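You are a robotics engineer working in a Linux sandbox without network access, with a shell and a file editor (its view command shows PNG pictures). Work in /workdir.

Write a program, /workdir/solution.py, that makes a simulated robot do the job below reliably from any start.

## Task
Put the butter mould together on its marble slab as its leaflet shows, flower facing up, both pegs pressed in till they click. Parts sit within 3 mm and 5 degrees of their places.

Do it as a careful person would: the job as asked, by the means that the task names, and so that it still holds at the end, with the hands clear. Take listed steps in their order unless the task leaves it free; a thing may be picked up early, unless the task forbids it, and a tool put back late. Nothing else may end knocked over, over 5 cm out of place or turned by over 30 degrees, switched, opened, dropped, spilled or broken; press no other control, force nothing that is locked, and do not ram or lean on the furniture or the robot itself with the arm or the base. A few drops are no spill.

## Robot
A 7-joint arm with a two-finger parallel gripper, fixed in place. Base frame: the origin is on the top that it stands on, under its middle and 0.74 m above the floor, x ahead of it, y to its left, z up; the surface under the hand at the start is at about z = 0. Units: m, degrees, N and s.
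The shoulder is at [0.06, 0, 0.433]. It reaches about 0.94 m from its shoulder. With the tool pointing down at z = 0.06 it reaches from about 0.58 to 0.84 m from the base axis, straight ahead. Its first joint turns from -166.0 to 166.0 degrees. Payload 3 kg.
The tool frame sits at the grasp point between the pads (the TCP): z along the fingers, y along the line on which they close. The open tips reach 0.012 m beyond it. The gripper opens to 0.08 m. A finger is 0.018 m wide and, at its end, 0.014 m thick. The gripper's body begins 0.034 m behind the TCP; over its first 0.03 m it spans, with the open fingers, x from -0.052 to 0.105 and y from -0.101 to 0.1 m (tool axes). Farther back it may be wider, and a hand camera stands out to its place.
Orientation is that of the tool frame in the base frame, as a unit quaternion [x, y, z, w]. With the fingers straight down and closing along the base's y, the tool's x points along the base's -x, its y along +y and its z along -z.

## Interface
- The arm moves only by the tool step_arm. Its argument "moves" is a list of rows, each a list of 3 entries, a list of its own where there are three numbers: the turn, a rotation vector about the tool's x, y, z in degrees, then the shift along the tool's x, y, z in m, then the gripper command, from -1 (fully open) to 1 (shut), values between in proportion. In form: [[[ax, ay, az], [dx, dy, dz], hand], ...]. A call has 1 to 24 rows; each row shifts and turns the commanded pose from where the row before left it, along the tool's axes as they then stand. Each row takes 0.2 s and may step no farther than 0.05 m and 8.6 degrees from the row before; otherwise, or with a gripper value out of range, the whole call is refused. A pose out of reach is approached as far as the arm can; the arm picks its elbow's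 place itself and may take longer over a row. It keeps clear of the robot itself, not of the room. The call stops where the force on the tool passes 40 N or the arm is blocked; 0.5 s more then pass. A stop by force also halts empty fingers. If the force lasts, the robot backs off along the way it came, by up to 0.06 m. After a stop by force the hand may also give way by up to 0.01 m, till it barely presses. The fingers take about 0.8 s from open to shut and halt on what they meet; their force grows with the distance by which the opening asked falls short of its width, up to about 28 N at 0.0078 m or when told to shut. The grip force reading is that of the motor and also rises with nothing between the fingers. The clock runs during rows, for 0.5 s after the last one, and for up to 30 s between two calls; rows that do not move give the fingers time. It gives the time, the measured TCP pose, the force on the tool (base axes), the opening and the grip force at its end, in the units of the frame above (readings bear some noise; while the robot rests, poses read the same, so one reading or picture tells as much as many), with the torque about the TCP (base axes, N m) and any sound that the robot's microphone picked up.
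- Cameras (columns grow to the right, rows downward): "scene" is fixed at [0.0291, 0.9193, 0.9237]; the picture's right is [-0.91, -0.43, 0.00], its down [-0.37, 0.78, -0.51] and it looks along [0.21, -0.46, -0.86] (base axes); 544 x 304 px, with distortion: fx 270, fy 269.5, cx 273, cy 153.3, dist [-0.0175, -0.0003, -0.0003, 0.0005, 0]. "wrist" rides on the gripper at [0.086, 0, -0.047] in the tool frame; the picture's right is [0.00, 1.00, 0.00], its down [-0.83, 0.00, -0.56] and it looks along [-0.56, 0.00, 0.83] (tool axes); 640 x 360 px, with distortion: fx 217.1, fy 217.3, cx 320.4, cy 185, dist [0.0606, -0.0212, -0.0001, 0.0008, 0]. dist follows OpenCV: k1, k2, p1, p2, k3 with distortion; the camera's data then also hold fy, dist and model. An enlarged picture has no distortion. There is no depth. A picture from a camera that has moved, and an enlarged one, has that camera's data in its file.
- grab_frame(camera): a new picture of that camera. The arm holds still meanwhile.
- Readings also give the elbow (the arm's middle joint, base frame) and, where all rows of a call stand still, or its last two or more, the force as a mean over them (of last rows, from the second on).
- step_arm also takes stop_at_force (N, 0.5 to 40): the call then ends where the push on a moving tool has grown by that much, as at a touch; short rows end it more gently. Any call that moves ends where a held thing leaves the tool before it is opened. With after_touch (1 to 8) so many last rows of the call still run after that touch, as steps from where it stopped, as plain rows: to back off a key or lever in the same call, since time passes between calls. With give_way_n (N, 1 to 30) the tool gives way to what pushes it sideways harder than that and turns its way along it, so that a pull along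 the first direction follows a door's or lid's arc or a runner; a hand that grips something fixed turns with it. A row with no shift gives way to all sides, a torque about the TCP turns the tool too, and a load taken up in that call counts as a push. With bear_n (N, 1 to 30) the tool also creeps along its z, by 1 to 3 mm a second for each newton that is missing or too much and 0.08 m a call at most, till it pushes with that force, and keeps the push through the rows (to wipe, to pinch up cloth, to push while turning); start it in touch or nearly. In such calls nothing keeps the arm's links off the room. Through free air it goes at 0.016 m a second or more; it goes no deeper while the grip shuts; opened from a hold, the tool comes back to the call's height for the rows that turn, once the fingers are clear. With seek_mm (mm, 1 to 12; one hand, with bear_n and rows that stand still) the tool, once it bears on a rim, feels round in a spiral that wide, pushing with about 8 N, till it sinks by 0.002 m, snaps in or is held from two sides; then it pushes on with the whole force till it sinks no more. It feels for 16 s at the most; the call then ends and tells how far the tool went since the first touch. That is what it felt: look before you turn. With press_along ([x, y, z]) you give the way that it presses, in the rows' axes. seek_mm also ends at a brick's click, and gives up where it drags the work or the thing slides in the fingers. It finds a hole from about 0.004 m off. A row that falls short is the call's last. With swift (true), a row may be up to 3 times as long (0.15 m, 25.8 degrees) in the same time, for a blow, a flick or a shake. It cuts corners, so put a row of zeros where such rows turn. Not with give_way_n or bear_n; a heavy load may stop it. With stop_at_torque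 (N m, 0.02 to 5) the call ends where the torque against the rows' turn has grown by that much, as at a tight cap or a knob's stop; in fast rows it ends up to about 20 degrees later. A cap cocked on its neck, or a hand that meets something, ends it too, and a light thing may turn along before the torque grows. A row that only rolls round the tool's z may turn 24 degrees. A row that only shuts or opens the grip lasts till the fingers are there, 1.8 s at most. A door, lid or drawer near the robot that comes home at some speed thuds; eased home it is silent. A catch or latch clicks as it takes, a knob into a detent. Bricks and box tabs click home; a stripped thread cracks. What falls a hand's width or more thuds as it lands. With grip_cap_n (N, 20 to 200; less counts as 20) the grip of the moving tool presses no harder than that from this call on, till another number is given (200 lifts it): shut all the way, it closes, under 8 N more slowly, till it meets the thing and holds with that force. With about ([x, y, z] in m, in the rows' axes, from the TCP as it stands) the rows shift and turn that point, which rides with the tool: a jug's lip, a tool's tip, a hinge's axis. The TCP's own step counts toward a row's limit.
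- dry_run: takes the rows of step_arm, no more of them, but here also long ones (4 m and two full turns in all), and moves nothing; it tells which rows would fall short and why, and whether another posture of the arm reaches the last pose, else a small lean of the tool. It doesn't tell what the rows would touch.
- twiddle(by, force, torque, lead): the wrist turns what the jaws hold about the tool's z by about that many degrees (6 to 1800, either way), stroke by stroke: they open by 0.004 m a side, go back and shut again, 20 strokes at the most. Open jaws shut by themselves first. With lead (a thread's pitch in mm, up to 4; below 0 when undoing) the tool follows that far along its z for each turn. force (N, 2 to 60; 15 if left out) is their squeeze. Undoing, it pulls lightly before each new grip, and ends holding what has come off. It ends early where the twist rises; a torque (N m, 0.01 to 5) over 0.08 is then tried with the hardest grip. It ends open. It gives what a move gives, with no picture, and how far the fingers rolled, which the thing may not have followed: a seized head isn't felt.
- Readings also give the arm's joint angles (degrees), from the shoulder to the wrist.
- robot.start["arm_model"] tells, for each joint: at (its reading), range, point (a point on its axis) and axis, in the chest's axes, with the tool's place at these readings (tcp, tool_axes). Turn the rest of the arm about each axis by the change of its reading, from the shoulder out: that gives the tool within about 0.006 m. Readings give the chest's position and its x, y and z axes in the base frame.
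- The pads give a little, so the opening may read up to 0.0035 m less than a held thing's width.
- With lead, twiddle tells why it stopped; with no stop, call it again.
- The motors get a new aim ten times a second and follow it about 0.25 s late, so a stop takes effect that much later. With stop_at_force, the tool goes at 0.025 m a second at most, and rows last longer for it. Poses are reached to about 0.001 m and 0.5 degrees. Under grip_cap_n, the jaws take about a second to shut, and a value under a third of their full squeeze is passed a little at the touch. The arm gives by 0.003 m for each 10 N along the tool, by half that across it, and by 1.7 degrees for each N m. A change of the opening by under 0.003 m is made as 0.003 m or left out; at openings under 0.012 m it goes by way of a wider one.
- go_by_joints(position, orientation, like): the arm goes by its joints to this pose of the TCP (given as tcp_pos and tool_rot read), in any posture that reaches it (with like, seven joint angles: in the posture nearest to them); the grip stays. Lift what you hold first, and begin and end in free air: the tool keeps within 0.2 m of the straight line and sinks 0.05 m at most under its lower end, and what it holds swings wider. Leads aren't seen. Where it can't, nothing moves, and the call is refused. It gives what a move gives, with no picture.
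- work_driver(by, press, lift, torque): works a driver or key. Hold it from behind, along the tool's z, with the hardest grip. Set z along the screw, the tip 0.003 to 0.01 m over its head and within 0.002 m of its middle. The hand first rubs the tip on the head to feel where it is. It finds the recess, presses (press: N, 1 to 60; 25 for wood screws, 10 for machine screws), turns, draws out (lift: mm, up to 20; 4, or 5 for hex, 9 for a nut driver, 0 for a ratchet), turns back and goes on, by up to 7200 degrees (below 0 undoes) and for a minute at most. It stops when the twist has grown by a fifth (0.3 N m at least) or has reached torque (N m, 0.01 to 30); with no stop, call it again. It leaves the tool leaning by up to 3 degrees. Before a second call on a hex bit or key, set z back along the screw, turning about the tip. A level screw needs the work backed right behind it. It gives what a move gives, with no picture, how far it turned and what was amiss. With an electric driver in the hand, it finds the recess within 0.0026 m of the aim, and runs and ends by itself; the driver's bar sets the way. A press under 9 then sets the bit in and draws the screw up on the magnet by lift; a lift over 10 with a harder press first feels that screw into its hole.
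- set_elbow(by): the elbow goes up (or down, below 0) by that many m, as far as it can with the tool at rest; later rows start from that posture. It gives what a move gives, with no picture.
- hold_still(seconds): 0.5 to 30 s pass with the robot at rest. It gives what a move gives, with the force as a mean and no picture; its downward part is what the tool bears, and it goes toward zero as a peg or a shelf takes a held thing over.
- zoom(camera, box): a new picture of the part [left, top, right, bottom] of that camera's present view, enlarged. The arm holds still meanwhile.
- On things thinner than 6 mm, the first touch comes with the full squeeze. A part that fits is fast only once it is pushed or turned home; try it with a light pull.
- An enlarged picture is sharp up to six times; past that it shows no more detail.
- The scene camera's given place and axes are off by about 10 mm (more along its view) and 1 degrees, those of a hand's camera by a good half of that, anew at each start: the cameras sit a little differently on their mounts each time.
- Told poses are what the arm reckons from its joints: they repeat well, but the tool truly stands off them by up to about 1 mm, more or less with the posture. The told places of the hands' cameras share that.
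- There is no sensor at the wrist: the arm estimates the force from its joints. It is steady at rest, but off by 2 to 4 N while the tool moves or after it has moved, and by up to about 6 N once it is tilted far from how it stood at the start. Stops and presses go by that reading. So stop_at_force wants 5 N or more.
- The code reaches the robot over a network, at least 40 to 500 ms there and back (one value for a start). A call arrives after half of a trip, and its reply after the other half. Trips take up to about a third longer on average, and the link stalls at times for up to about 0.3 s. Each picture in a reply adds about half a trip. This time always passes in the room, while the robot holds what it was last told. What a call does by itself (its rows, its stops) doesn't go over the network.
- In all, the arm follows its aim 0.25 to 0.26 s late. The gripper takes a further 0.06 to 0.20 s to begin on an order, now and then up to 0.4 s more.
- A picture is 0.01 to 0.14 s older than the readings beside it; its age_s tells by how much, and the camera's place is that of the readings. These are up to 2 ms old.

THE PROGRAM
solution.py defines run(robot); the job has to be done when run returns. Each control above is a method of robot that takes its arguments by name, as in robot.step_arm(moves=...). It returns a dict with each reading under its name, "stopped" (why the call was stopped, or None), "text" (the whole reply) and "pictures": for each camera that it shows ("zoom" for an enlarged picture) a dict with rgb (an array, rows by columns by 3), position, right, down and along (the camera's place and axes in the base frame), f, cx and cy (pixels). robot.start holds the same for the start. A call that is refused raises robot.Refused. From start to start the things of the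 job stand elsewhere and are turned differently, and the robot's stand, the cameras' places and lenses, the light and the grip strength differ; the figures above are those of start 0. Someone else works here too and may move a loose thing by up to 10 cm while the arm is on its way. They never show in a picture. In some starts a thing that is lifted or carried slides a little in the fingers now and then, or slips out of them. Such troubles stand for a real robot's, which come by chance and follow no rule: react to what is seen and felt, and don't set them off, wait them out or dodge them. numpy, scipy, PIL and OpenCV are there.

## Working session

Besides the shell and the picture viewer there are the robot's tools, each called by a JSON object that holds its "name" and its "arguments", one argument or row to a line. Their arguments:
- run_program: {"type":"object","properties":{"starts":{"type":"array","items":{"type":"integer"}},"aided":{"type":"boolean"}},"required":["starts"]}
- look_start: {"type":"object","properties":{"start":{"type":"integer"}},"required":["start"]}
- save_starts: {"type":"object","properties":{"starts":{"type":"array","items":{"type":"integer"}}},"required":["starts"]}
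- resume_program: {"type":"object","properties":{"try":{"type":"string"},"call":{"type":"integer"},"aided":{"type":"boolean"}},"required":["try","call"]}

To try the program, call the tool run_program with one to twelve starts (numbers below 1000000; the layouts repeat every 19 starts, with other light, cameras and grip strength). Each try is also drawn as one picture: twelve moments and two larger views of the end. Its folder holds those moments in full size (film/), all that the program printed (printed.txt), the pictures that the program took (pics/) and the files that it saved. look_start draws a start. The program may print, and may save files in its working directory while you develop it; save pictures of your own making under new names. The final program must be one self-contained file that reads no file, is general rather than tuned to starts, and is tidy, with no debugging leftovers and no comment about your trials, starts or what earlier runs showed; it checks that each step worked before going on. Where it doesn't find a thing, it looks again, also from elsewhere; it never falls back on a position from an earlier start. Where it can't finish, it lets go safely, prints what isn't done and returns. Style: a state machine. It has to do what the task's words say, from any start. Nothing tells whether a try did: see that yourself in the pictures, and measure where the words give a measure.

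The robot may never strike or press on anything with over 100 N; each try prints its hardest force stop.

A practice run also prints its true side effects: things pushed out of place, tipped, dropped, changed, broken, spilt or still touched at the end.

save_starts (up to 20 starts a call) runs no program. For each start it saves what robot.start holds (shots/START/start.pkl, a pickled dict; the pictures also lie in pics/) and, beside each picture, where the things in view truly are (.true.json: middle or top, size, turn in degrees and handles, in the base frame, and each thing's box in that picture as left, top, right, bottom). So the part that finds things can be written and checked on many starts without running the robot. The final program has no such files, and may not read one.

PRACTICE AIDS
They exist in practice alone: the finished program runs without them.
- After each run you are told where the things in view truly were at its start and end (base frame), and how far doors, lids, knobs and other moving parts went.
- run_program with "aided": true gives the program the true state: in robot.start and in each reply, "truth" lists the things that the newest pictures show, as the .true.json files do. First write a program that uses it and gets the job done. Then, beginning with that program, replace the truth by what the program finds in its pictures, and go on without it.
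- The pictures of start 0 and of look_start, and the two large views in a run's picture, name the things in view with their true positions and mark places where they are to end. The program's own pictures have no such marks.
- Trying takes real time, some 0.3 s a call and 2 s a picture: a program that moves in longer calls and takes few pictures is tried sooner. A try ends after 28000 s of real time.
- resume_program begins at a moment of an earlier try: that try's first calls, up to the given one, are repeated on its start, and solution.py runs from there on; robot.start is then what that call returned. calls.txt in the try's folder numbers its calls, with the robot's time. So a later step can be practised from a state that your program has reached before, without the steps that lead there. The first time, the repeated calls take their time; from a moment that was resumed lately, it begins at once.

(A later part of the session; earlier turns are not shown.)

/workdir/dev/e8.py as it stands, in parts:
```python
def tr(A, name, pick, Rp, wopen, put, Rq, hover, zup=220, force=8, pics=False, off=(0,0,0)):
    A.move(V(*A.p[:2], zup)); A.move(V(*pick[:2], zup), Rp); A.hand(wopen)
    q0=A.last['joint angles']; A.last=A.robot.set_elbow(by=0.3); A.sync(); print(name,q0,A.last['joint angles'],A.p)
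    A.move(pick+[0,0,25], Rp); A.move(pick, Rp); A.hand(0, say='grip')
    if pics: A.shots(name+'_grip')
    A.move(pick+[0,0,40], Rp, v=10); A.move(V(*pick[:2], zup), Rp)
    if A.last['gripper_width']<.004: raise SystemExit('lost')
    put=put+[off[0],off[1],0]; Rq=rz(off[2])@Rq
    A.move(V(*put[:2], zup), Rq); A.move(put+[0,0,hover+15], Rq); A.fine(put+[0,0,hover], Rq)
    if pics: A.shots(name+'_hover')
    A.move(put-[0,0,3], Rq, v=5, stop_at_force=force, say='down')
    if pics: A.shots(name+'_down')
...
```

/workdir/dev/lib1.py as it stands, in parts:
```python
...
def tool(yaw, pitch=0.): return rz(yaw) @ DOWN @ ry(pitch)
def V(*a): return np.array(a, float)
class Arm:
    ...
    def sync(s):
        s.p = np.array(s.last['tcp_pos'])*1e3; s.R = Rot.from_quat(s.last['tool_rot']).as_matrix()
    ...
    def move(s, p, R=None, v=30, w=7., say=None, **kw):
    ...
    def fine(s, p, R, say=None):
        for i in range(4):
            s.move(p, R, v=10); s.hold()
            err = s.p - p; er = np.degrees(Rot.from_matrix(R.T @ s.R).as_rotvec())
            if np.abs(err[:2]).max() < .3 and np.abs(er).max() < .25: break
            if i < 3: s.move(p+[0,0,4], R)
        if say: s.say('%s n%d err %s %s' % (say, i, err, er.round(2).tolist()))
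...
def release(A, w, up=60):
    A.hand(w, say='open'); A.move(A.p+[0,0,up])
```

```bash
cd /workdir; cat runs/015_start6/printed.txt | head -45
```

```text
4/4 [ 0.3  0.  -0.1] [-0.0, -0.16, -0.16]
4/4 [0.4 0.  0. ] [-0.0, -0.16, -0.16]
4/4 [ 0.4  0.1 -0.3] [-0.0, -0.16, -0.16]
4/4 [ 0.5  0.2 -0.1] [-0.0, -0.16, -0.16]
4/0/4 [0.4 0.  0. ] [-0.0, -0.16, -0.16]
4/0/4 [ 0.1  0.2 -0.1] [-0.0, -0.16, -0.16]
4/0/4 [0.  0.3 0.4] [-0.0, -0.16, -0.16]
4/0/4 [ 0.3 -0.1 -0.3] [-0.0, -0.16, -0.16]
10/5x2 [-0.4  0.2  0.3] [-0.0, -0.16, -0.16]
10/5x2 [-0.2  0.  -0.1] [-0.0, -0.16, -0.16]
10/5x2 [ 0.  -0.3  0.1] [-0.0, -0.16, -0.16]
10/5x2 [ 0.2 -0.4 -0.1] [-0.0, -0.16, -0.16]
corr [ 0.2 -0.4 -0.1] [-0.0, -0.16, -0.16]
corr [-0.5  0.8  0.1] [0.24, 0.41, -0.16]
corr [ 0.3 -0.6 -0.2] [-0.0, -0.16, 0.4]
corr [-0.4  0.7 -0.1] [-0.0, -0.16, -0.08]
corr [ 0.6 -0.2  0. ] [-0.0, -0.16, -0.08]
corr [0.3 0.  0.1] [-0.08, 0.41, 0.0]
corr [-0.4 -0.4 -0.2] [0.16, -0.32, 0.0]
corr [-0.4  0.3  0.5] [-0.08, 0.41, 0.0]
end [ 0.4 -0.4  0.2] [-0.32, -0.16, 0.0]
down [ 0.4 -0.1 -2.4] [ 0.4 -0.2 -2.4] [-0.32, -0.16, 0.0]
down [ 0.6 -0.4 -5.5] [ 0.4 -0.3 -5.4] [-0.32, -0.16, 0.0]
down [ 0.3 -0.2 -7.7] [ 0.3 -0.2 -7.4] [-0.32, -0.16, 0.0]
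down [ 0.5 -0.1 -9.9] [ 0.5 -0.2 -9.8] [-0.32, -0.16, 0.0]
down [  0.5   0.2 -12.3] [  0.5   0.1 -12.4] [-0.32, -0.16, 0.0]
down [  0.6  -0.1 -14.9] [  0.6  -0.1 -14.8] [-0.32, -0.16, 0.0]
down [  0.8   0.  -17.2] [  0.8  -0.1 -17.3] [-0.32, -0.16, 0.0]
down [  0.7  -0.2 -20.3] [  0.8  -0.1 -20.1] [-0.32, -0.16, 0.0]
back [0.3 0.  0.2] [-0.16, -0.16, 0.0]
stopf [ 0.5 -0.2 -2.5] [ 0.4 -0.3 -2.5] [-0.08, -0.24, 0.0]
stopf [ 0.4 -0.3 -4.9] [ 0.3 -0.4 -4.7] [-0.08, -0.24, 0.0]
stopf [ 0.7  0.  -7.2] [ 0.6 -0.1 -7.2] [-0.08, -0.24, 0.0]
stopf [  0.8   0.2 -10.2] [  0.8   0.1 -10.1] [-0.08, -0.24, 0.0]
stopf [  0.9   0.4 -12.3] [  0.8   0.3 -12.3] [-0.08, -0.24, 0.0]
stopf [  0.9   0.3 -15.2] [  0.8   0.2 -15.2] [-0.08, -0.24, 0.0]
stopf [  0.3   0.2 -17.5] [  0.3   0.3 -17.4] [-0.08, -0.24, 0.0]
stopf [  0.6  -0.2 -20.2] [  0.6   0.  -19.9] [-0.08, -0.24, 0.0]
None err [ 0.7  0.  19.8] [-0.1  0.  -0.1] [300.7 180.  209.8] F [0.4, 1.5, -0.2] T [-0.28, 0.1, -0.22] w 79.9 0.1  
4/4 [-0.2 -0.1 -0.3] [0.04, 0.04, 0.23]
4/4 [-0.3 -0.1 -0.2] [0.04, 0.04, 0.23]
4/4 [-0.3  0.  -0.2] [0.04, 0.04, 0.23]
4/4 [-0.1  0.1 -0.3] [0.04, 0.04, 0.23]
4/0/4 [-0.3 -0.1 -0.1] [0.04, 0.04, 0.23]
4/0/4 [-0.2  0.   0. ] [0.04, 0.04, 0.23]
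```

```bash
cd /workdir/dev; python3 - <<'E'
s=open('e8.py').read()
a=s.index('def run')
s=s[:a].replace("    A.move(put-[0,0,3], Rq, v=5, stop_at_force=force, say='down')","    probe(A,name,put,Rq)\n    A.fine(put+[0,0,hover], Rq)\n    A.move(put-[0,0,3], Rq, v=5, stop_at_force=force, say='down')")
s+='''
ENT={'print':4,'long1':8,'short1':70,'yoke1':12,'plunger':60}
def probe(A,name,put,Rq):
    if name not in ENT: return
    e=ENT[name]; top=e+(14 if name=='yoke1' else 4)
    for d in ([1.2,0],[2,0],[-1.2,0],[-2,0],[0,1.2],[0,2],[0,-1.2],[0,-2]):
        if name=='print' and d[0]: continue
        A.move(put+[d[0],d[1],top+3],Rq); A.move(put+[d[0],d[1],top],Rq); p0=A.p-put
        A.move(put+[d[0],d[1],max(e-7,0)],Rq,v=3,stop_at_force=10); p1=A.p-put
        print('PROBE',name,d,'from',p0,'to',p1,'entry',e,'stop' if A.last['stopped'] else '',A.last['force'])
        if A.last['stopped'] and p1[2]>e-3 and p1[2]>2:
            Z=[[0,0,0],[0,0,0],1]; t0=A.last['t']
            A.last=A.robot.step_arm(moves=[Z]*2,bear_n=8,seek_mm=3,press_along=(A.R.T@[0,0,-1.]).tolist()); A.sync()
            print('PROBE   seek',A.p-put,'%.1fs'%(A.last['t']-t0),A.last['force'],(A.last['stopped'] or '')[:200],{k:v for k,v in A.last.items() if 'seek' in k or 'felt' in k or 'sank' in k})
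        A.move(V(*A.p[:2],put[2]+top+3),Rq)
def run(robot):
    A = Arm(robot)
    A.move(V(*A.p[:2], 330)); A.move(V(380,200,300), tool(90))
    tr(A, 'print', V(260,237,25.5), tool(90), 72, V(310,440,37.5), tool(90), 10); release(A, 66)
    tr(A, 'long1', V(309.5,738,74), tool(89.6), 40, V(310-33.9,480,82), tool(90), 24); release(A, 30)
    tr(A, 'long2', V(369.3,737.6-30,74), tool(89.6,-12), 40, V(310+33.9,450,82), tool(90,-12), 24); release(A, 30)
    tr(A, 'short1', V(249.1,683.5,66), tool(89.6), 40, V(310,540,82), tool(0), 76); release(A, 30)
    tr(A, 'short2', V(249.9,793.4,66), tool(89.6,-18), 40, V(310,420,82), tool(0,-18), 76); release(A, 30)
    tr(A, 'yoke1', V(280,180,41), tool(0,25), 40, V(310,480-82,105), tool(0,25), 34,zup=180); release(A, 30)
'''
open('e12.py','w').write(s)
E
cat lib1.py e12.py > ../solution.py
```

```text
(no output)
```

{"name": "run_program", "arguments": {
  "starts": [6],
  "aided": true
}}

```text
start 6: the program ran to its end; ended at 451 s after 301 calls; force stops 0; side effects: none; picture: runs/016_start6/film.png
truly, at the start (base frame, m): grooved marble slab middle [0.31, 0.48, 0.012], turned -90.0 degrees; long mould board middle [0.31, 0.738, 0.047], turned -90.0 degrees; short mould board middle [0.25, 0.793, 0.043], turned -90.0 degrees; walnut yoke middle [0.28, 0.18, 0.022], turned -90.0 degrees; long mould board middle [0.37, 0.737, 0.047], turned 90.0 degrees; short mould board middle [0.249, 0.683, 0.043], turned -90.0 degrees; walnut yoke middle [0.28, 0.13, 0.022], turned -90.0 degrees; carved flower print middle [0.26, 0.277, 0.015], turned -90.0 degrees; butter plunger middle [0.355, 0.277, 0.054], turned -90.0 degrees; boxwood peg middle [0.37, 0.18, 0.06], turned 180.0 degrees; boxwood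 peg middle [0.37, 0.13, 0.06], turned 180.0 degrees; teal swim shorts middle [0.545, 0.029, 0.031], its own corners (two of the hem, then the upper outer ends) [[0.502, 0.061, 0.001], [0.532, -0.051, 0.001], [0.578, -0.013, 0.004], [0.599, 0.022, 0.001]], the middle of its top edge [0.655, 0.006, 0.02], 24% lying open; mould parts board middle [0.31, 0.225, 0.017], turned -90.0 degrees; butter mould leaflet middle [0.538, 0.496, 0.133], turned -85.0 degrees
truly, at the end (base frame, m): grooved marble slab middle [0.31, 0.479, 0.012], turned -90.0 degrees; long mould board middle [0.27, 0.479, 0.055], turned -90.0 degrees; short mould board middle [0.312, 0.456, 0.051], turned -176.0 degrees; walnut yoke middle [0.301, 0.397, 0.077], turned -90.0 degrees; long mould board middle [0.33, 0.477, 0.04], turned 90.0 degrees; short mould board middle [0.319, 0.537, 0.081], turned 180.0 degrees; walnut yoke middle [0.28, 0.13, 0.022], turned -90.0 degrees; carved flower print middle [0.314, 0.479, 0.027], turned -90.0 degrees; butter plunger middle [0.355, 0.277, 0.054], turned -90.0 degrees; boxwood peg middle [0.37, 0.18, 0.06], turned 180.0 degrees; boxwood peg middle [0.37, 0.13, 0.06], turned 180.0 degrees; mould parts board middle [0.31, 0.225, 0.017], turned -90.0 degrees; butter mould leaflet middle [0.538, 0.496, 0.133], turned -85.0 degrees; mould board rack middle [0.31, 0.738, 0.009], turned -90.0 degrees
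] w 17.0 33.7  
None err [ 0.7  0.3 20.4] [-0.1 -0.  -0. ] [312.7 398.3 130.4] F [-0.6, 2.0, 0.6] T [-0.1, -0.1, -0.14] w 17.0 34.7 stopped in row 3: the force on the tool  
PROBE yoke1 [2, 0] from [ 2.3 -0.4 25.9] to [ 2.7  0.3 25.4] entry 12 stop [-0.6, 2.0, 0.6]
PROBE   seek [ 1.4  2.5 25.5] 17.1s [0.2, -0.6, 7.3]  {}
None err [ 0.4  0.2 20.6] [-0.5  0.1  0. ] [309.2 398.2 130.6] F [0.2, 1.5, -0.4] T [-0.11, -0.04, -0.09] w 17.0 33.8 stopped in row 3: the force on the tool  
PROBE yoke1 [-1.2, 0] from [-1.3  0.2 25.7] to [-0.8  0.2 25.6] entry 12 stop [0.2, 1.5, -0.4]
PROBE   seek [-1.9  2.9 25.9] 17.2s [2.9, 0.6, 7.0]  {}
None err [-1.4 -0.5 -3.1] [0.2 0.1 0.9] [306.7 400.4 130.9] F [-0.7, 1.3, 2.1] T [-0.16, -0.03, -0.01] w 17.0 33.6  
None err [ 0.3  1.2 20.5] [-0.2 -0.2 -0. ] [308.3 399.2 130.5] F [-1.3, 2.1, 0.9] T [-0.24, -0.19, 0.09] w 17.0 34.2 stopped in row 3: the force on the tool  
PROBE yoke1 [-2, 0] from [-2.   0.6 26.6] to [-1.7  1.2 25.5] entry 12 stop [-1.3, 2.1, 0.9]
PROBE   seek [-3.4  1.  25.3] 16.9s [2.4, 1.3, 7.7]  {}
None err [ 0.7  0.5 20.5] [-0.3 -0.2 -0.4] [310.7 399.7 130.5] F [0.1, 2.3, 0.2] T [-0.21, 0.04, -0.1] w 17.0 33.8 stopped in row 3: the force on the tool  
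PROBE yoke1 [0, 1.2] from [-0.1  1.  26.2] to [ 0.7  1.7 25.5] entry 12 stop [0.1, 2.3, 0.2]
PROBE   seek [ 1.2  2.5 25.1] 17.2s [-2.5, 1.1, 6.4]  {}
None err [ 0.6  0.6 20.5] [-0.4 -0.  -0.1] [310.6 400.6 130.5] F [-1.6, 1.4, 1.7] T [-0.14, -0.22, -0.07] w 17.0 33.9 stopped in row 3: the force on the tool  
PROBE yoke1 [0, 2] from [ 0.1  2.6 25.7] to [ 0.6  2.6 25.5] entry 12 stop [-1.6, 1.4, 1.7]
PROBE   seek [ 1.7  3.8 25.4] 17.2s [-2.5, 0.3, 7.0]  {}
None err [ 0.5 -0.4 -3.1] [ 0.3 -0.2 -0.4] [312.2 401.4 130.9] F [-1.6, 0.7, -0.3] T [-0.11, -0.04, 0.05] w 17.0 34.0  
None err [-0.1 -0.3 19.4] [-0.1  0.3  0.1] [309.9 396.5 129.4] F [-0.9, 1.7, 0.3] T [-0.28, 0.01, 0.04] w 17.0 34.4 stopped in row 2: the force on the tool  
PROBE yoke1 [0, -1.2] from [ 0.4 -1.2 25.8] to [-0.1 -1.5 24.4] entry 12 stop [-0.9, 1.7, 0.3]
PROBE   seek [ 2.3 -1.4 -7.6] 7.3s [-0.8, 0.9, 1.6] stopped in row 2: it sank and bears again, or is held from two sides; the commanded pose is now the measured one {}
PROBE yoke1 [0, -2] from [ 0.  -2.5 26.2] to [-0.8 -1.2  4.4] entry 12  [-0.1, 1.5, -1.7]
down err [0.6 0.  2.3] [-0.6  0.5 -0.1] [310.6 398.  104.3] F [1.2, -0.5, 4.6] T [-0.18, 0.32, 0.04] w 17.0 34.7  
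open [310.7 397.7 104. ] F [0.0, 0.2, -1.0] T [-0.22, 0.04, 0.02] w 30.0 0.0
```

```bash
cd /workdir; grep PROBE runs/016_start6/printed.txt | cut -c7-330
```

```text
print [0, 1.2] from [-0.1  1.8  8. ] to [-0.1  0.6  1.4] entry 4 stop [-1.0, -0.5, -0.6]
print [0, 2] from [0.2 1.8 7.7] to [-0.1  2.5  1.6] entry 4  [-0.2, -1.2, 3.1]
print [0, -1.2] from [-0.3 -0.7  8.2] to [-0.2  0.1  1.6] entry 4  [1.6, 2.4, 2.3]
print [0, -2] from [-0.7 -1.2  8.2] to [ 0.  -0.5  1.7] entry 4  [0.6, 4.1, 0.8]
long1 [1.2, 0] from [ 2.2  0.4 17.9] to [ 1.8 -0.1 17.6] entry 8 stop [1.0, -0.6, -3.5]
  seek [-0.3 -0.6 -0.5] 8.1s [-1.0, 0.6, -1.1] stopped in row 2: it sank and bears again, or is held from two sides; the commanded pose is now the measured one {}
long1 [2, 0] from [ 1.8  0.4 11.7] to [2.3 0.2 7.1] entry 8 stop [0.5, 0.8, 0.1]
  seek [-0.3 -0.2 -0.8] 4.9s [0.2, 0.1, 3.3] stopped in row 2: it sank and bears again, or is held from two sides; the commanded pose is now the measured one {}
long1 [-1.2, 0] from [-0.9 -0.1 11.5] to [-1.   0.7  2.8] entry 8  [3.0, 0.9, 3.2]
long1 [-2, 0] from [-1.8 -0.1 12.2] to [-1.2  1.1  2.6] entry 8  [2.5, 2.8, 4.1]
long1 [0, 1.2] from [-0.1  0.9 12.5] to [0.3 1.1 7. ] entry 8 stop [-0.6, 1.7, -0.7]
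  seek [-1.5 -0.2 -1. ] 9.6s [0.4, -0.4, 0.3] stopped in row 2: it sank and bears again, or is held from two sides; the commanded pose is now the measured one {}
long1 [0, 2] from [-0.3  2.5 11.3] to [-0.2  1.8  2.9] entry 8  [-0.7, -1.5, 4.4]
long1 [0, -1.2] from [ 0.2 -0.9 11.4] to [-0.5 -1.7  1.9] entry 8  [-0.6, 1.5, -0.8]
long1 [0, -2] from [-1.1 -1.8 12.2] to [-0.3 -1.7  1.4] entry 8  [-2.6, 1.8, 0.1]
short1 [1.2, 0] from [ 0.1 -0.6 73.1] to [ 1.8  0.2 63.7] entry 70  [0.0, 1.0, 0.0]
short1 [2, 0] from [ 1.7  0.2 74. ] to [ 2.3 -0.3 62.9] entry 70  [0.6, -0.2, -0.7]
short1 [-1.2, 0] from [-1.   0.2 74.3] to [-1.2  0.  62.6] entry 70  [0.7, 1.5, -1.8]
short1 [-2, 0] from [-2.   0.1 73.8] to [-2.  -0.1 63.1] entry 70  [0.0, -0.8, -0.3]
short1 [0, 1.2] from [-0.4  1.  74.3] to [ 0.2  1.6 62.5] entry 70  [-0.5, 0.2, -0.3]
short1 [0, 2] from [-0.2  2.  73.9] to [ 0.3  2.3 63.1] entry 70  [0.3, 1.5, -1.3]
short1 [0, -1.2] from [ 0.8 -1.3 73.7] to [-0.2 -1.2 63.5] entry 70  [0.2, 0.6, -0.4]
short1 [0, -2] from [ 0.2 -2.9 73.9] to [-0.1 -1.7 63.5] entry 70  [0.1, 0.4, -0.4]
yoke1 [1.2, 0] from [ 1.1 -0.1 26. ] to [ 2.   1.4 25.7] entry 12 stop [0.2, 1.1, 1.0]
  seek [-1.   1.9 25.3] 17.2s [-1.1, 1.1, 6.5]  {}
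yoke1 [2, 0] from [ 2.3 -0.4 25.9] to [ 2.7  0.3 25.4] entry 12 stop [-0.6, 2.0, 0.6]
  seek [ 1.4  2.5 25.5] 17.1s [0.2, -0.6, 7.3]  {}
yoke1 [-1.2, 0] from [-1.3  0.2 25.7] to [-0.8  0.2 25.6] entry 12 stop [0.2, 1.5, -0.4]
  seek [-1.9  2.9 25.9] 17.2s [2.9, 0.6, 7.0]  {}
yoke1 [-2, 0] from [-2.   0.6 26.6] to [-1.7  1.2 25.5] entry 12 stop [-1.3, 2.1, 0.9]
  seek [-3.4  1.  25.3] 16.9s [2.4, 1.3, 7.7]  {}
yoke1 [0, 1.2] from [-0.1  1.  26.2] to [ 0.7  1.7 25.5] entry 12 stop [0.1, 2.3, 0.2]
  seek [ 1.2  2.5 25.1] 17.2s [-2.5, 1.1, 6.4]  {}
yoke1 [0, 2] from [ 0.1  2.6 25.7] to [ 0.6  2.6 25.5] entry 12 stop [-1.6, 1.4, 1.7]
  seek [ 1.7  3.8 25.4] 17.2s [-2.5, 0.3, 7.0]  {}
yoke1 [0, -1.2] from [ 0.4 -1.2 25.8] to [-0.1 -1.5 24.4] entry 12 stop [-0.9, 1.7, 0.3]
  seek [ 2.3 -1.4 -7.6] 7.3s [-0.8, 0.9, 1.6] stopped in row 2: it sank and bears again, or is held from two sides; the commanded pose is now the measured one {}
yoke1 [0, -2] from [ 0.  -2.5 26.2] to [-0.8 -1.2  4.4] entry 12  [-0.1, 1.5, -1.7]
```

```bash
mkdir -p /workdir/src; cd /workdir/src; cat > a_base.py <<'E'
"""Puts the butter mould together on its marble slab, in the order of its leaflet.

Lengths are in mm, angles in degrees, forces in N. A pose is a 4 x 4 matrix. A part's own frame has
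its origin in the middle of its foot, x along its length and z up.
"""
import itertools
import math
from dataclasses import dataclass, field

import cv2
import numpy as np
from scipy.optimize import least_squares
from scipy.spatial import ConvexHull
from scipy.spatial.transform import Rotation

X, Y, Z = np.eye(3)


class Trouble(Exception):
    """A step did not work out; the text says how."""


# ---------------------------------------------------------------------------------------- poses

def shift(x=0., y=0., z=0.):
    pose = np.eye(4)
    pose[:3, 3] = x, y, z
    return pose


def spin(vector):
    """The turn by a rotation vector in degrees."""
    pose = np.eye(4)
    pose[:3, :3] = cv2.Rodrigues(np.radians(np.asarray(vector, float)))[0]
    return pose


def inverse(pose):
    back = np.eye(4)
    back[:3, :3] = pose[:3, :3].T
    back[:3, 3] = -pose[:3, 3] @ pose[:3, :3]
    return back


def carry(pose, points):
    return np.asarray(points, float) @ pose[:3, :3].T + pose[:3, 3]


def placed(pose, position):
    """The same orientation at another position."""
    pose = pose.copy()
    pose[:3, 3] = position
    return pose


def turn_of(pose):
    return Rotation.from_matrix(pose[:3, :3]).as_rotvec(degrees=True)


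def apart(a, b):
    """The distance and the angle between two poses."""
    step = inverse(a) @ b
    return np.linalg.norm(step[:3, 3]), np.linalg.norm(turn_of(step))


def between(a, b, share):
    return placed(a @ spin(share * turn_of(inverse(a) @ b)), a[:3, 3] + share * (b[:3, 3] - a[:3, 3]))


def unit(vectors):
    vectors = np.asarray(vectors, float)
    return vectors / (np.linalg.norm(vectors, axis=-1, keepdims=True) + 1e-12)


def wrapped(angle):
    return (angle + 180) % 360 - 180


def heading(vector):
    return math.degrees(math.atan2(vector[1], vector[0]))


def towards(angle):
    return np.array([math.cos(math.radians(angle)), math.sin(math.radians(angle)), 0.])


def slant(direction):
    """The angle between a direction and straight up."""
    return math.degrees(math.acos(np.clip(direction[2], -1, 1)))


def swing(start, end):
    """The rotation vector of the shortest turn from one direction to another."""
    axis = np.cross(start, end)
    return unit(axis) * math.degrees(math.atan2(np.linalg.norm(axis), start @ end))


def hand_pose(position, yaw, pitch=0.):
    """Fingers down, camera on the side opposite to the yaw; a positive pitch raises the camera."""
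    return shift(*position) @ spin(yaw * Z) @ spin((180 + pitch) * Y)


# ----------------------------------------------------------------------------------- kinematics

SHOULDER = np.array([60., 0., 433.])
UPPER_ARM = np.array([82.5, 0., 316.])
FOREARM = np.array([-82.5, 0., 384.])
WRIST_TO_TCP = np.array([-88., 0., 207.])
JOINT_LOW = np.array([-164., -99., -164., 30., -164., -33., -209.])
JOINT_HIGH = np.array([164., 99., 164., 174., 164., 179., 119.])


def azimuth(position):
    return heading(np.asarray(position)[:2] - SHOULDER[:2])


def turns(axis, angles):
    """A stack of rotation matrices about the y (1) or z (2) axis."""
    c, s = np.cos(np.radians(angles)), np.sin(np.radians(angles))
    i, j = (axis + 1) % 3, (axis + 2) % 3
    stack = np.zeros(np.shape(angles) + (3, 3))
    stack[..., axis, axis] = 1
    stack[..., i, i], stack[..., i, j], stack[..., j, i], stack[..., j, j] = c, -s, s, c
    return stack


def link_frames(joints):
    """The poses of the forearm, the wrist and the tool at these joint angles."""
    q = joints
    upper = shift(*SHOULDER) @ spin(q[0] * Z) @ spin(q[1] * Y) @ spin(q[2] * Z)
    forearm = upper @ shift(*UPPER_ARM) @ spin(q[3] * Y) @ shift(*FOREARM) @ spin(q[4] * Z)
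    wrist = forearm @ spin(q[5] * Y)
    return forearm, wrist, wrist @ shift(*WRIST_TO_TCP) @ spin(q[6] * Z)


def postures(pose):
    """Sets of joint angles that reach a tool pose, and how awkward each is (under 1 is easy)."""
    q7 = np.tile(np.arange(JOINT_LOW[6] + 3, JOINT_HIGH[6] - 2, 2.), 2)
    wrist = pose[:3, :3] @ turns(2, -q7)
    span = pose[:3, 3] - wrist @ WRIST_TO_TCP - SHOULDER
    a, b = np.linalg.norm(UPPER_ARM), np.linalg.norm(FOREARM)
    bend = ((span ** 2).sum(1) - a * a - b * b) / (2 * a * b)
    q4 = np.degrees(np.arccos(np.clip(bend, -1, 1)) + math.acos(UPPER_ARM @ FOREARM / (a * b)))
    from_forearm = turns(1, -q4) @ UPPER_ARM + FOREARM
    from_wrist = np.einsum('nji,nj->ni', wrist, span)
    sine = -from_wrist[:, 1] / from_forearm[:, 0]
    q5 = np.degrees(np.arcsin(np.clip(sine, -1, 1)))
    q5[len(q5) // 2:] = wrapped(180 - q5[len(q5) // 2:])
    q6 = wrapped(np.degrees(np.arctan2(from_forearm[:, 0] * np.cos(np.radians(q5)), from_forearm[:, 2])
                            - np.arctan2(from_wrist[:, 0], from_wrist[:, 2])))
    upper = wrist @ turns(1, -q6) @ turns(2, -q5) @ turns(1, -q4)
    side = np.sign(upper[:, 0, 2] * span[:, 0] + upper[:, 1, 2] * span[:, 1])
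    q1 = np.degrees(np.arctan2(side * upper[:, 1, 2], side * upper[:, 0, 2]))
    q2 = side * np.degrees(np.arccos(np.clip(upper[:, 2, 2], -1, 1)))
    q3 = np.degrees(np.arctan2(side * upper[:, 2, 1], -side * upper[:, 2, 0]))
    joints = np.stack([q1, q2, q3, q4, q5, q6, q7], 1)
    room = np.minimum(joints - JOINT_LOW, JOINT_HIGH - joints) / [20, 20, 20, 10, 20, 15, 20]
    elbow_out = np.abs(((upper @ UPPER_ARM) * unit(np.cross(span, Z))).sum(1))
    cost = (2 * np.clip(1 - room, 0, None) ** 2).sum(1) + (elbow_out / 130) ** 2 + (q5 / 130) ** 2
    good = (np.abs(bend) < 1) & (np.abs(sine) < 1) & (room.min(1) > .15) & (elbow_out < 220)
    good &= (upper @ UPPER_ARM)[:, 2] > 0
    return joints[good], cost[good]


def posture(pose, near=None):
    """The easiest joint angles for a tool pose (None if out of reach) and their awkwardness."""
    joints, cost = postures(pose)
    if near is not None and len(joints):
        step = np.abs(joints - near)[:, 3:].max(1)
        joints, cost = joints[step < 45], cost[step < 45]
    if not len(joints):
        return None, np.inf
    return joints[cost.argmin()], cost.min()


E
cat > /tmp/t.py <<'E'
exec(open('/workdir/src/a_base.py').read())
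import time
np.set_printoptions(precision=1,suppress=True,linewidth=200)
print(link_frames([17.68, -9.92, 1.63, 150.26, 0.43, 39.68, 18.93])[2])
print(link_frames([59.7, 1.4, -25.0, 162.0, 23.2, 39.9, 13.5])[2])
for p,y,t in (([280,180,180],0,25),([280,180,180],0,0),([370,130,240],0,0),([310,480,40],90,0),([310,480,40],90,-40),([310,480,20],-30,55),([310,480,20],57+180,55),([369,707,74],90,-12),([369,737,74],90,0),([260,-23,25],90,20),([260,-23,150],90,20),([500,0,20],180,50)):
    P=hand_pose(p,y,t);t0=time.time();q,c=posture(P);dt=time.time()-t0
    print(p,y,t,q,round(c,2),None if q is None else np.round(apart(link_frames(q)[2],P),3),'%.1fms'%(dt*1e3))
E
python3 /tmp/t.py
```

```text
[[ -1.   -0.   -0.  459.6]
 [ -0.    1.   -0.  139.7]
 [  0.   -0.   -1.  308.5]
 [  0.    0.    0.    1. ]]
[[ -0.9  -0.   -0.4 279.9]
 [ -0.    1.    0.  180.4]
 [  0.4   0.   -0.9 179.4]
 [  0.    0.    0.    1. ]]
[280, 180, 180] 0 25 [ -9.3   1.6  43.2 162.1  20.1  39.6  16. ] 0.03 [0. 0.] 0.9ms
[280, 180, 180] 0 0 [-29.6 -15.1  86.7 171.3  58.2  17.8   0. ] 1.71 [0. 0.] 0.7ms
[370, 130, 240] 0 0 [ 20.9 -12.9   2.1 167.7   1.1  25.2  22. ] 0.27 [0. 0.] 0.8ms
[310, 480, 40] 90 0 [ 62.8  44.6  -0.2 121.4   0.7  13.9 -28. ] 0.0 [0. 0.] 0.6ms
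[310, 480, 40] 90 -40 [  62.5   45.    -0.9  118.9  136.8   27.1 -162. ] 1.11 [0. 0.] 0.5ms
[310, 480, 20] -30 55 [ 43.3  56.7   6.  104.1  62.2  57.2  24. ] 0.26 [0. 0.] 0.5ms
[310, 480, 20] 237 55 None inf None 0.4ms
[369, 707, 74] 90 -12 [ 64.8  66.5   1.5  70.1   6.7  32.6 -30. ] 0.0 [0. 0.] 0.4ms
[369, 737, 74] 90 0 None inf None 0.4ms
[260, -23, 25] 90 20 [  -6.1   36.5    0.7  156.6 -125.1   25.2   32. ] 0.93 [0. 0.] 0.4ms
[260, -23, 150] 90 20 [  49.1   19.8  -13.3  165.7  120.6  -13.5 -174. ] 0.97 [0. 0.] 0.6ms
[500, 0, 20] 180 50 None inf None 0.6ms
```

```bash
cd /workdir/src; cat > /tmp/arm0.py <<'E'
def pose_of(reading):
    pose = shift(*np.multiply(reading['tcp_pos'], 1e3))
    pose[:3, :3] = Rotation.from_quat(reading['tool_rot']).as_matrix()
    return pose
class Arm:
    def __init__(self, robot):
        self.robot = robot; self.command = -1.; self.take(robot.start); self.aim = self.pose
    def take(self, reading):
        self.reading = reading; self.pose = pose_of(reading); self.joints = np.array(reading['joint angles'])
    def rows(self, poses, pace=35., turn=7.):
        rows, here = [], self.aim
        for goal in poses:
            far, angle = apart(here, goal); count = max(1, math.ceil(far / pace), math.ceil(angle / turn)); start = here
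            for i in range(count):
                there = between(start, goal, (i + 1) / count); step = inverse(here) @ there
                rows.append([turn_of(step).tolist(), (step[:3, 3] / 1e3).tolist(), self.command]); here = there
        return rows
    def follow(self, poses, pace=35., **options):
        rows = self.rows(poses, pace)
        for i in range(0, len(rows), 24):
            self.take(self.robot.step_arm(moves=rows[i:i + 24], **options))
            if self.reading['stopped'] or any('out of reach' in k for k in self.reading):
                self.aim = self.pose; print('stop', self.reading['stopped'], [v for k,v in self.reading.items() if 'out of reach' in k]); return False
        self.aim = between(poses[-1], self.pose, .3); return True
    def jump(self, pose, like):
        self.take(self.robot.go_by_joints(position=(pose[:3,3]/1e3).tolist(), orientation=Rotation.from_matrix(pose[:3,:3]).as_quat().tolist(), like=list(map(float,like)))); self.aim = pose
    def rest(self): self.take(self.robot.hold_still(seconds=.5))
import pickle
from PIL import Image
np.set_printoptions(precision=1,suppress=True,linewidth=200)
E
cat > /tmp/e.py <<'E'
def run(robot):
    A=Arm(robot)
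    A.follow([shift(0,0,80)@A.pose, hand_pose([430,-100,380],0)])
    S=np.array([330.,-150,0])
    def jj(P):
        q,c=posture(P); t=A.reading['t']; q0=A.joints; A.jump(P,q); print('jump',q0,'like',q,'got',A.joints,'%.1fs'%(A.reading['t']-t),np.round(apart(P,A.pose),2),A.reading['stopped'])
    jj(hand_pose(S+[0,0,250],90,0))
    print(A.reading['text'])
    A.command=1.
    for pitch in (0,-25,-35,-50,-65,45,60,70,80):
        yaw=-90 if pitch>0 else 90
        jj(hand_pose(S+[0,0,130],yaw,pitch))
        A.follow([hand_pose(S+[0,0,-5],yaw,pitch)],pace=5,stop_at_force=6)
        A.rest(); print('PITCH',pitch,A.pose[:3,3],A.reading['force'],A.joints)
        A.take(robot.step_arm(moves=[[[0,0,0],(A.pose[:3,:3].T@[0,0,-.003]).tolist(),1.]])); A.rest(); print('    ',A.pose[:3,3],A.reading['force'],A.reading['torque'])
        A.aim=A.pose
        A.follow([hand_pose(S+[0,0,170],yaw,pitch)])
        if pitch==-65: jj(hand_pose(S+[0,0,250],0,0))
E
cat a_base.py /tmp/arm0.py /tmp/e.py > ../solution.py
```

```text
(no output)
```

{"name": "run_program", "arguments": {
  "starts": [6],
  "aided": true
}}

```text
start 6: the program ran to its end; ended at 126 s after 66 calls; force stops 0; side effects: none; picture: runs/017_start6/film.png
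truly, at the start (base frame, m): grooved marble slab middle [0.31, 0.48, 0.012], turned -90.0 degrees; long mould board middle [0.31, 0.738, 0.047], turned -90.0 degrees; short mould board middle [0.25, 0.793, 0.043], turned -90.0 degrees; walnut yoke middle [0.28, 0.18, 0.022], turned -90.0 degrees; long mould board middle [0.37, 0.737, 0.047], turned 90.0 degrees; short mould board middle [0.249, 0.683, 0.043], turned -90.0 degrees; walnut yoke middle [0.28, 0.13, 0.022], turned -90.0 degrees; carved flower print middle [0.26, 0.277, 0.015], turned -90.0 degrees; butter plunger middle [0.355, 0.277, 0.054], turned -90.0 degrees; boxwood peg middle [0.37, 0.18, 0.06], turned 180.0 degrees; boxwood peg middle [0.37, 0.13, 0.06], turned 180.0 degrees; teal swim shorts middle [0.545, 0.029, 0.031], its own corners (two of the hem, then the upper outer ends) [[0.502, 0.061, 0.001], [0.532, -0.051, 0.001], [0.578, -0.013, 0.004], [0.599, 0.022, 0.001]], the middle of its top edge [0.655, 0.006, 0.02], 24% lying open; mould parts board middle [0.31, 0.225, 0.017], turned -90.0 degrees; butter mould leaflet middle [0.538, 0.496, 0.133], turned -85.0 degrees
truly, at the end (base frame, m): grooved marble slab middle [0.31, 0.48, 0.012], turned -90.0 degrees; long mould board middle [0.31, 0.738, 0.047], turned -90.0 degrees; short mould board middle [0.25, 0.793, 0.043], turned -90.0 degrees; walnut yoke middle [0.28, 0.18, 0.022], turned -90.0 degrees; long mould board middle [0.37, 0.737, 0.047], turned 90.0 degrees; short mould board middle [0.249, 0.683, 0.043], turned -90.0 degrees; walnut yoke middle [0.28, 0.13, 0.022], turned -90.0 degrees; carved flower print middle [0.26, 0.277, 0.015], turned -90.0 degrees; butter plunger middle [0.355, 0.277, 0.054], turned -90.0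 degrees; boxwood peg middle [0.37, 0.18, 0.06], turned 180.0 degrees; boxwood peg middle [0.37, 0.13, 0.06], turned 180.0 degrees; teal swim shorts middle [0.545, 0.029, 0.031], its own corners (two of the hem, then the upper outer ends) [[0.502, 0.061, 0.001], [0.532, -0.051, 0.001], [0.578, -0.013, 0.004], [0.599, 0.022, 0.001]], the middle of its top edge [0.655, 0.006, 0.02], 24% lying open; mould parts board middle [0.31, 0.225, 0.017], turned -90.0 degrees
 11.   160.3   35.6   35.1 -157.7] like [ -45.8   16.8    6.9  153.2   39.6   40.7 -166. ] got [ -45.5   16.8    6.7  153.3   40.    40.5 -166.5] 1.1s [0.6 0.4] None
PITCH -35 [ 330.2 -150.5   -5.8] [1.1, 1.1, -0.5] [ -48.6   44.7   10.2  140.5   46.3   26.6 -177. ]
     [ 330.1 -150.2   -9.1] [1.9, 1.3, -0.6] [-0.12, 0.06, 0.05]
jump [ -47.     8.1    7.3  155.8   36.3   45.9 -161.8] like [ -46.4   23.6    1.5  145.    39.1   58.1 -170. ] got [ -46.5   23.6    1.8  145.    39.1   57.9 -170. ] 1.2s [0.5 0.1] None
PITCH -50 [ 329.9 -149.7   -4.2] [1.0, 1.9, -0.1] [ -48.2   48.4    4.3  132.8   43.2   46.8 -177.9]
     [ 329.9 -149.8   -7.2] [2.0, 1.3, 0.7] [-0.17, 0.13, 0.12]
jump [ -48.3   16.2    2.7  147.3   36.7   62.1 -166.5] like [ -50.    32.3    0.5  136.2   37.6   73.8 -172. ] got [ -50.8   32.4    1.3  136.1   37.1   73.6 -171.8] 1.3s [0.6 0.2] None
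PITCH -65 [ 329.7 -149.9   -4.3] [1.8, 1.3, -1.3] [ -51.7   55.4    2.8  122.9   38.4   64.7 -177. ]
     [ 329.9 -150.    -6.6] [2.5, 1.8, -0.4] [0.04, 0.06, 0.37]
jump [ -51.7   25.5    1.8  138.8   36.2   76.9 -168.9] like [-33.7 -20.2   6.  172.3   4.4  27.9 -32. ] got [-32.7 -20.    4.7 172.2   3.3  27.9 -31.3] 4.0s [0.3 0.1] None
jump [-32.7 -20.    4.7 172.2   3.3  27.9 -31.3] like [-49.2  21.1   5.9 148.   38.1  51.8  12. ] got [-47.6  21.1   4.4 147.8  38.6  52.1  12.1] 1.9s [0.7 0.5] None
PITCH 45 [ 330.2 -150.    -3.6] [1.6, 1.0, -1.0] [-48.2  46.5   6.  135.7  44.2  40.3   2.7]
     [ 330.2 -150.1   -6.3] [0.5, 1.2, -0.9] [-0.14, 0.02, 0.11]
jump [-46.3  13.6   2.4 150.   36.9  57.2  14. ] like [-53.4  29.3   4.9 139.4  36.2  67.4  10. ] got [-51.9  29.3   3.6 139.3  36.7  67.8   9.8] 1.2s [0.5 0.3] None
PITCH 60 [ 330.  -149.7   -4.2] [1.2, 1.1, 0.2] [-51.4  52.9   3.8 126.5  39.1  58.5   3.5]
     [ 330.  -149.9   -7. ] [1.5, 1.9, 0.0] [-0.28, 0.09, 0.21]
jump [-50.8  22.1   2.  142.   36.4  72.   11.6] like [-52.3  35.4   1.6 133.3  36.7  78.4   8. ] got [-51.7  35.5   1.  133.   36.9  78.9   7.7] 1.1s [0.5 0.3] None
PITCH 70 [ 330.2 -150.5   -4.9] [1.9, 0.7, 0.0] [-51.4  58.5   1.4 118.9  38.3  71.4   2.7]
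     [ 330.2 -150.4   -7.7] [2.4, 0.7, -0.5] [-0.11, -0.06, 0.33]
jump [-50.6  28.2  -0.3 136.4  36.9  81.9   9.7] like [-55.8  41.9   3.  127.3  35.4  87.6   8. ] got [-54.6  41.9   2.  127.2  35.7  88.1   7.7] 1.1s [0.4 0.3] None
PITCH 80 [ 330.1 -148.7   -4.5] [2.0, 1.8, 0.0] [-54.   64.3   2.  111.9  36.   81.9   3.9]
     [ 330.3 -149.    -7.4] [1.3, 0.9, 0.6] [-0.09, 0.0, 0.33]
```

```bash
cd /workdir; grep -v ^stop runs/017_start6/printed.txt | cut -c1-250
```

```text
jump [  2.3 -26.5 -17.4 152.4  -9.4  53.5  -7.8] like [ -33.7  -20.2    6.   172.3    4.4   27.9 -122. ] got [ -31.8  -20.1    3.5  172.2    3.1   27.9 -121.3] 3.4s [0.4 0.3] None
t: 6.0
tcp_pos: [0.3303, -0.1497, 0.2499]
tool_rot: [0.708, -0.707, -0.001, -0.002]
force: [-0.1, 0.2, -1.2]
torque: [-0.1, 0.12, -0.11]
gripper_width: 0.0799
grip_force: 0.1
joint angles: [-31.8, -20.1, 3.5, 172.2, 3.1, 27.9, -121.3]
elbow: [0.036, 0.0211, 0.7582]
chest position: [-0.0001, 0.0001, 0.4329]
chest axes: [[1.0, 0.0, 0.0], [0.0, 1.0, 0.0], [0.0, 0.0, 1.0]]
jump [ -31.8  -20.1    3.5  172.2    3.1   27.9 -121.3] like [-46.   14.    4.1 165.2 -50.    1.3 -82. ] got [-45.4  13.9   3.7 165.1 -50.5   1.5 -81.4] 2.0s [0.3 0.3] None
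PITCH 0 [ 330.1 -149.7   -5.1] [1.6, 0.9, 0.4] [ -8.8  51.8 -25.1 150.1 -47.  -26.9 -71.3]
     [ 329.9 -150.    -7.7] [2.0, 0.6, 0.1] [-0.07, 0.21, -0.21]
jump [ -70.9    2.    39.3  171.3   -7.2    7.2 -114.5] like [ -46.2   13.9   12.1  158.1   39.2   28.6 -162. ] got [ -45.6   13.8   11.6  158.1   39.3   28.7 -162.1] 1.9s [0.1 0. ] None
PITCH -25 [ 330.1 -148.9   -5.3] [0.5, 0.7, -0.5] [ -51.6   44.5   17.   145.1   46.6   10.6 -174.8]
     [ 330.  -148.8   -8. ] [0.7, 0.5, -0.3] [-0.02, 0.07, 0.15]
jump [ -46.     4.7   11.   160.3   35.6   35.1 -157.7] like [ -45.8   16.8    6.9  153.2   39.6   40.7 -166. ] got [ -45.5   16.8    6.7  153.3   40.    40.5 -166.5] 1.1s [0.6 0.4] None
PITCH -35 [ 330.2 -150.5   -5.8] [1.1, 1.1, -0.5] [ -48.6   44.7   10.2  140.5   46.3   26.6 -177. ]
     [ 330.1 -150.2   -9.1] [1.9, 1.3, -0.6] [-0.12, 0.06, 0.05]
jump [ -47.     8.1    7.3  155.8   36.3   45.9 -161.8] like [ -46.4   23.6    1.5  145.    39.1   58.1 -170. ] got [ -46.5   23.6    1.8  145.    39.1   57.9 -170. ] 1.2s [0.5 0.1] None
PITCH -50 [ 329.9 -149.7   -4.2] [1.0, 1.9, -0.1] [ -48.2   48.4    4.3  132.8   43.2   46.8 -177.9]
     [ 329.9 -149.8   -7.2] [2.0, 1.3, 0.7] [-0.17, 0.13, 0.12]
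jump [ -48.3   16.2    2.7  147.3   36.7   62.1 -166.5] like [ -50.    32.3    0.5  136.2   37.6   73.8 -172. ] got [ -50.8   32.4    1.3  136.1   37.1   73.6 -171.8] 1.3s [0.6 0.2] None
PITCH -65 [ 329.7 -149.9   -4.3] [1.8, 1.3, -1.3] [ -51.7   55.4    2.8  122.9   38.4   64.7 -177. ]
     [ 329.9 -150.    -6.6] [2.5, 1.8, -0.4] [0.04, 0.06, 0.37]
jump [ -51.7   25.5    1.8  138.8   36.2   76.9 -168.9] like [-33.7 -20.2   6.  172.3   4.4  27.9 -32. ] got [-32.7 -20.    4.7 172.2   3.3  27.9 -31.3] 4.0s [0.3 0.1] None
jump [-32.7 -20.    4.7 172.2   3.3  27.9 -31.3] like [-49.2  21.1   5.9 148.   38.1  51.8  12. ] got [-47.6  21.1   4.4 147.8  38.6  52.1  12.1] 1.9s [0.7 0.5] None
PITCH 45 [ 330.2 -150.    -3.6] [1.6, 1.0, -1.0] [-48.2  46.5   6.  135.7  44.2  40.3   2.7]
     [ 330.2 -150.1   -6.3] [0.5, 1.2, -0.9] [-0.14, 0.02, 0.11]
jump [-46.3  13.6   2.4 150.   36.9  57.2  14. ] like [-53.4  29.3   4.9 139.4  36.2  67.4  10. ] got [-51.9  29.3   3.6 139.3  36.7  67.8   9.8] 1.2s [0.5 0.3] None
PITCH 60 [ 330.  -149.7   -4.2] [1.2, 1.1, 0.2] [-51.4  52.9   3.8 126.5  39.1  58.5   3.5]
     [ 330.  -149.9   -7. ] [1.5, 1.9, 0.0] [-0.28, 0.09, 0.21]
jump [-50.8  22.1   2.  142.   36.4  72.   11.6] like [-52.3  35.4   1.6 133.3  36.7  78.4   8. ] got [-51.7  35.5   1.  133.   36.9  78.9   7.7] 1.1s [0.5 0.3] None
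PITCH 70 [ 330.2 -150.5   -4.9] [1.9, 0.7, 0.0] [-51.4  58.5   1.4 118.9  38.3  71.4   2.7]
     [ 330.2 -150.4   -7.7] [2.4, 0.7, -0.5] [-0.11, -0.06, 0.33]
jump [-50.6  28.2  -0.3 136.4  36.9  81.9   9.7] like [-55.8  41.9   3.  127.3  35.4  87.6   8. ] got [-54.6  41.9   2.  127.2  35.7  88.1   7.7] 1.1s [0.4 0.3] None
PITCH 80 [ 330.1 -148.7   -4.5] [2.0, 1.8, 0.0] [-54.   64.3   2.  111.9  36.   81.9   3.9]
     [ 330.3 -149.    -7.4] [1.3, 0.9, 0.6] [-0.09, 0.0, 0.33]
```

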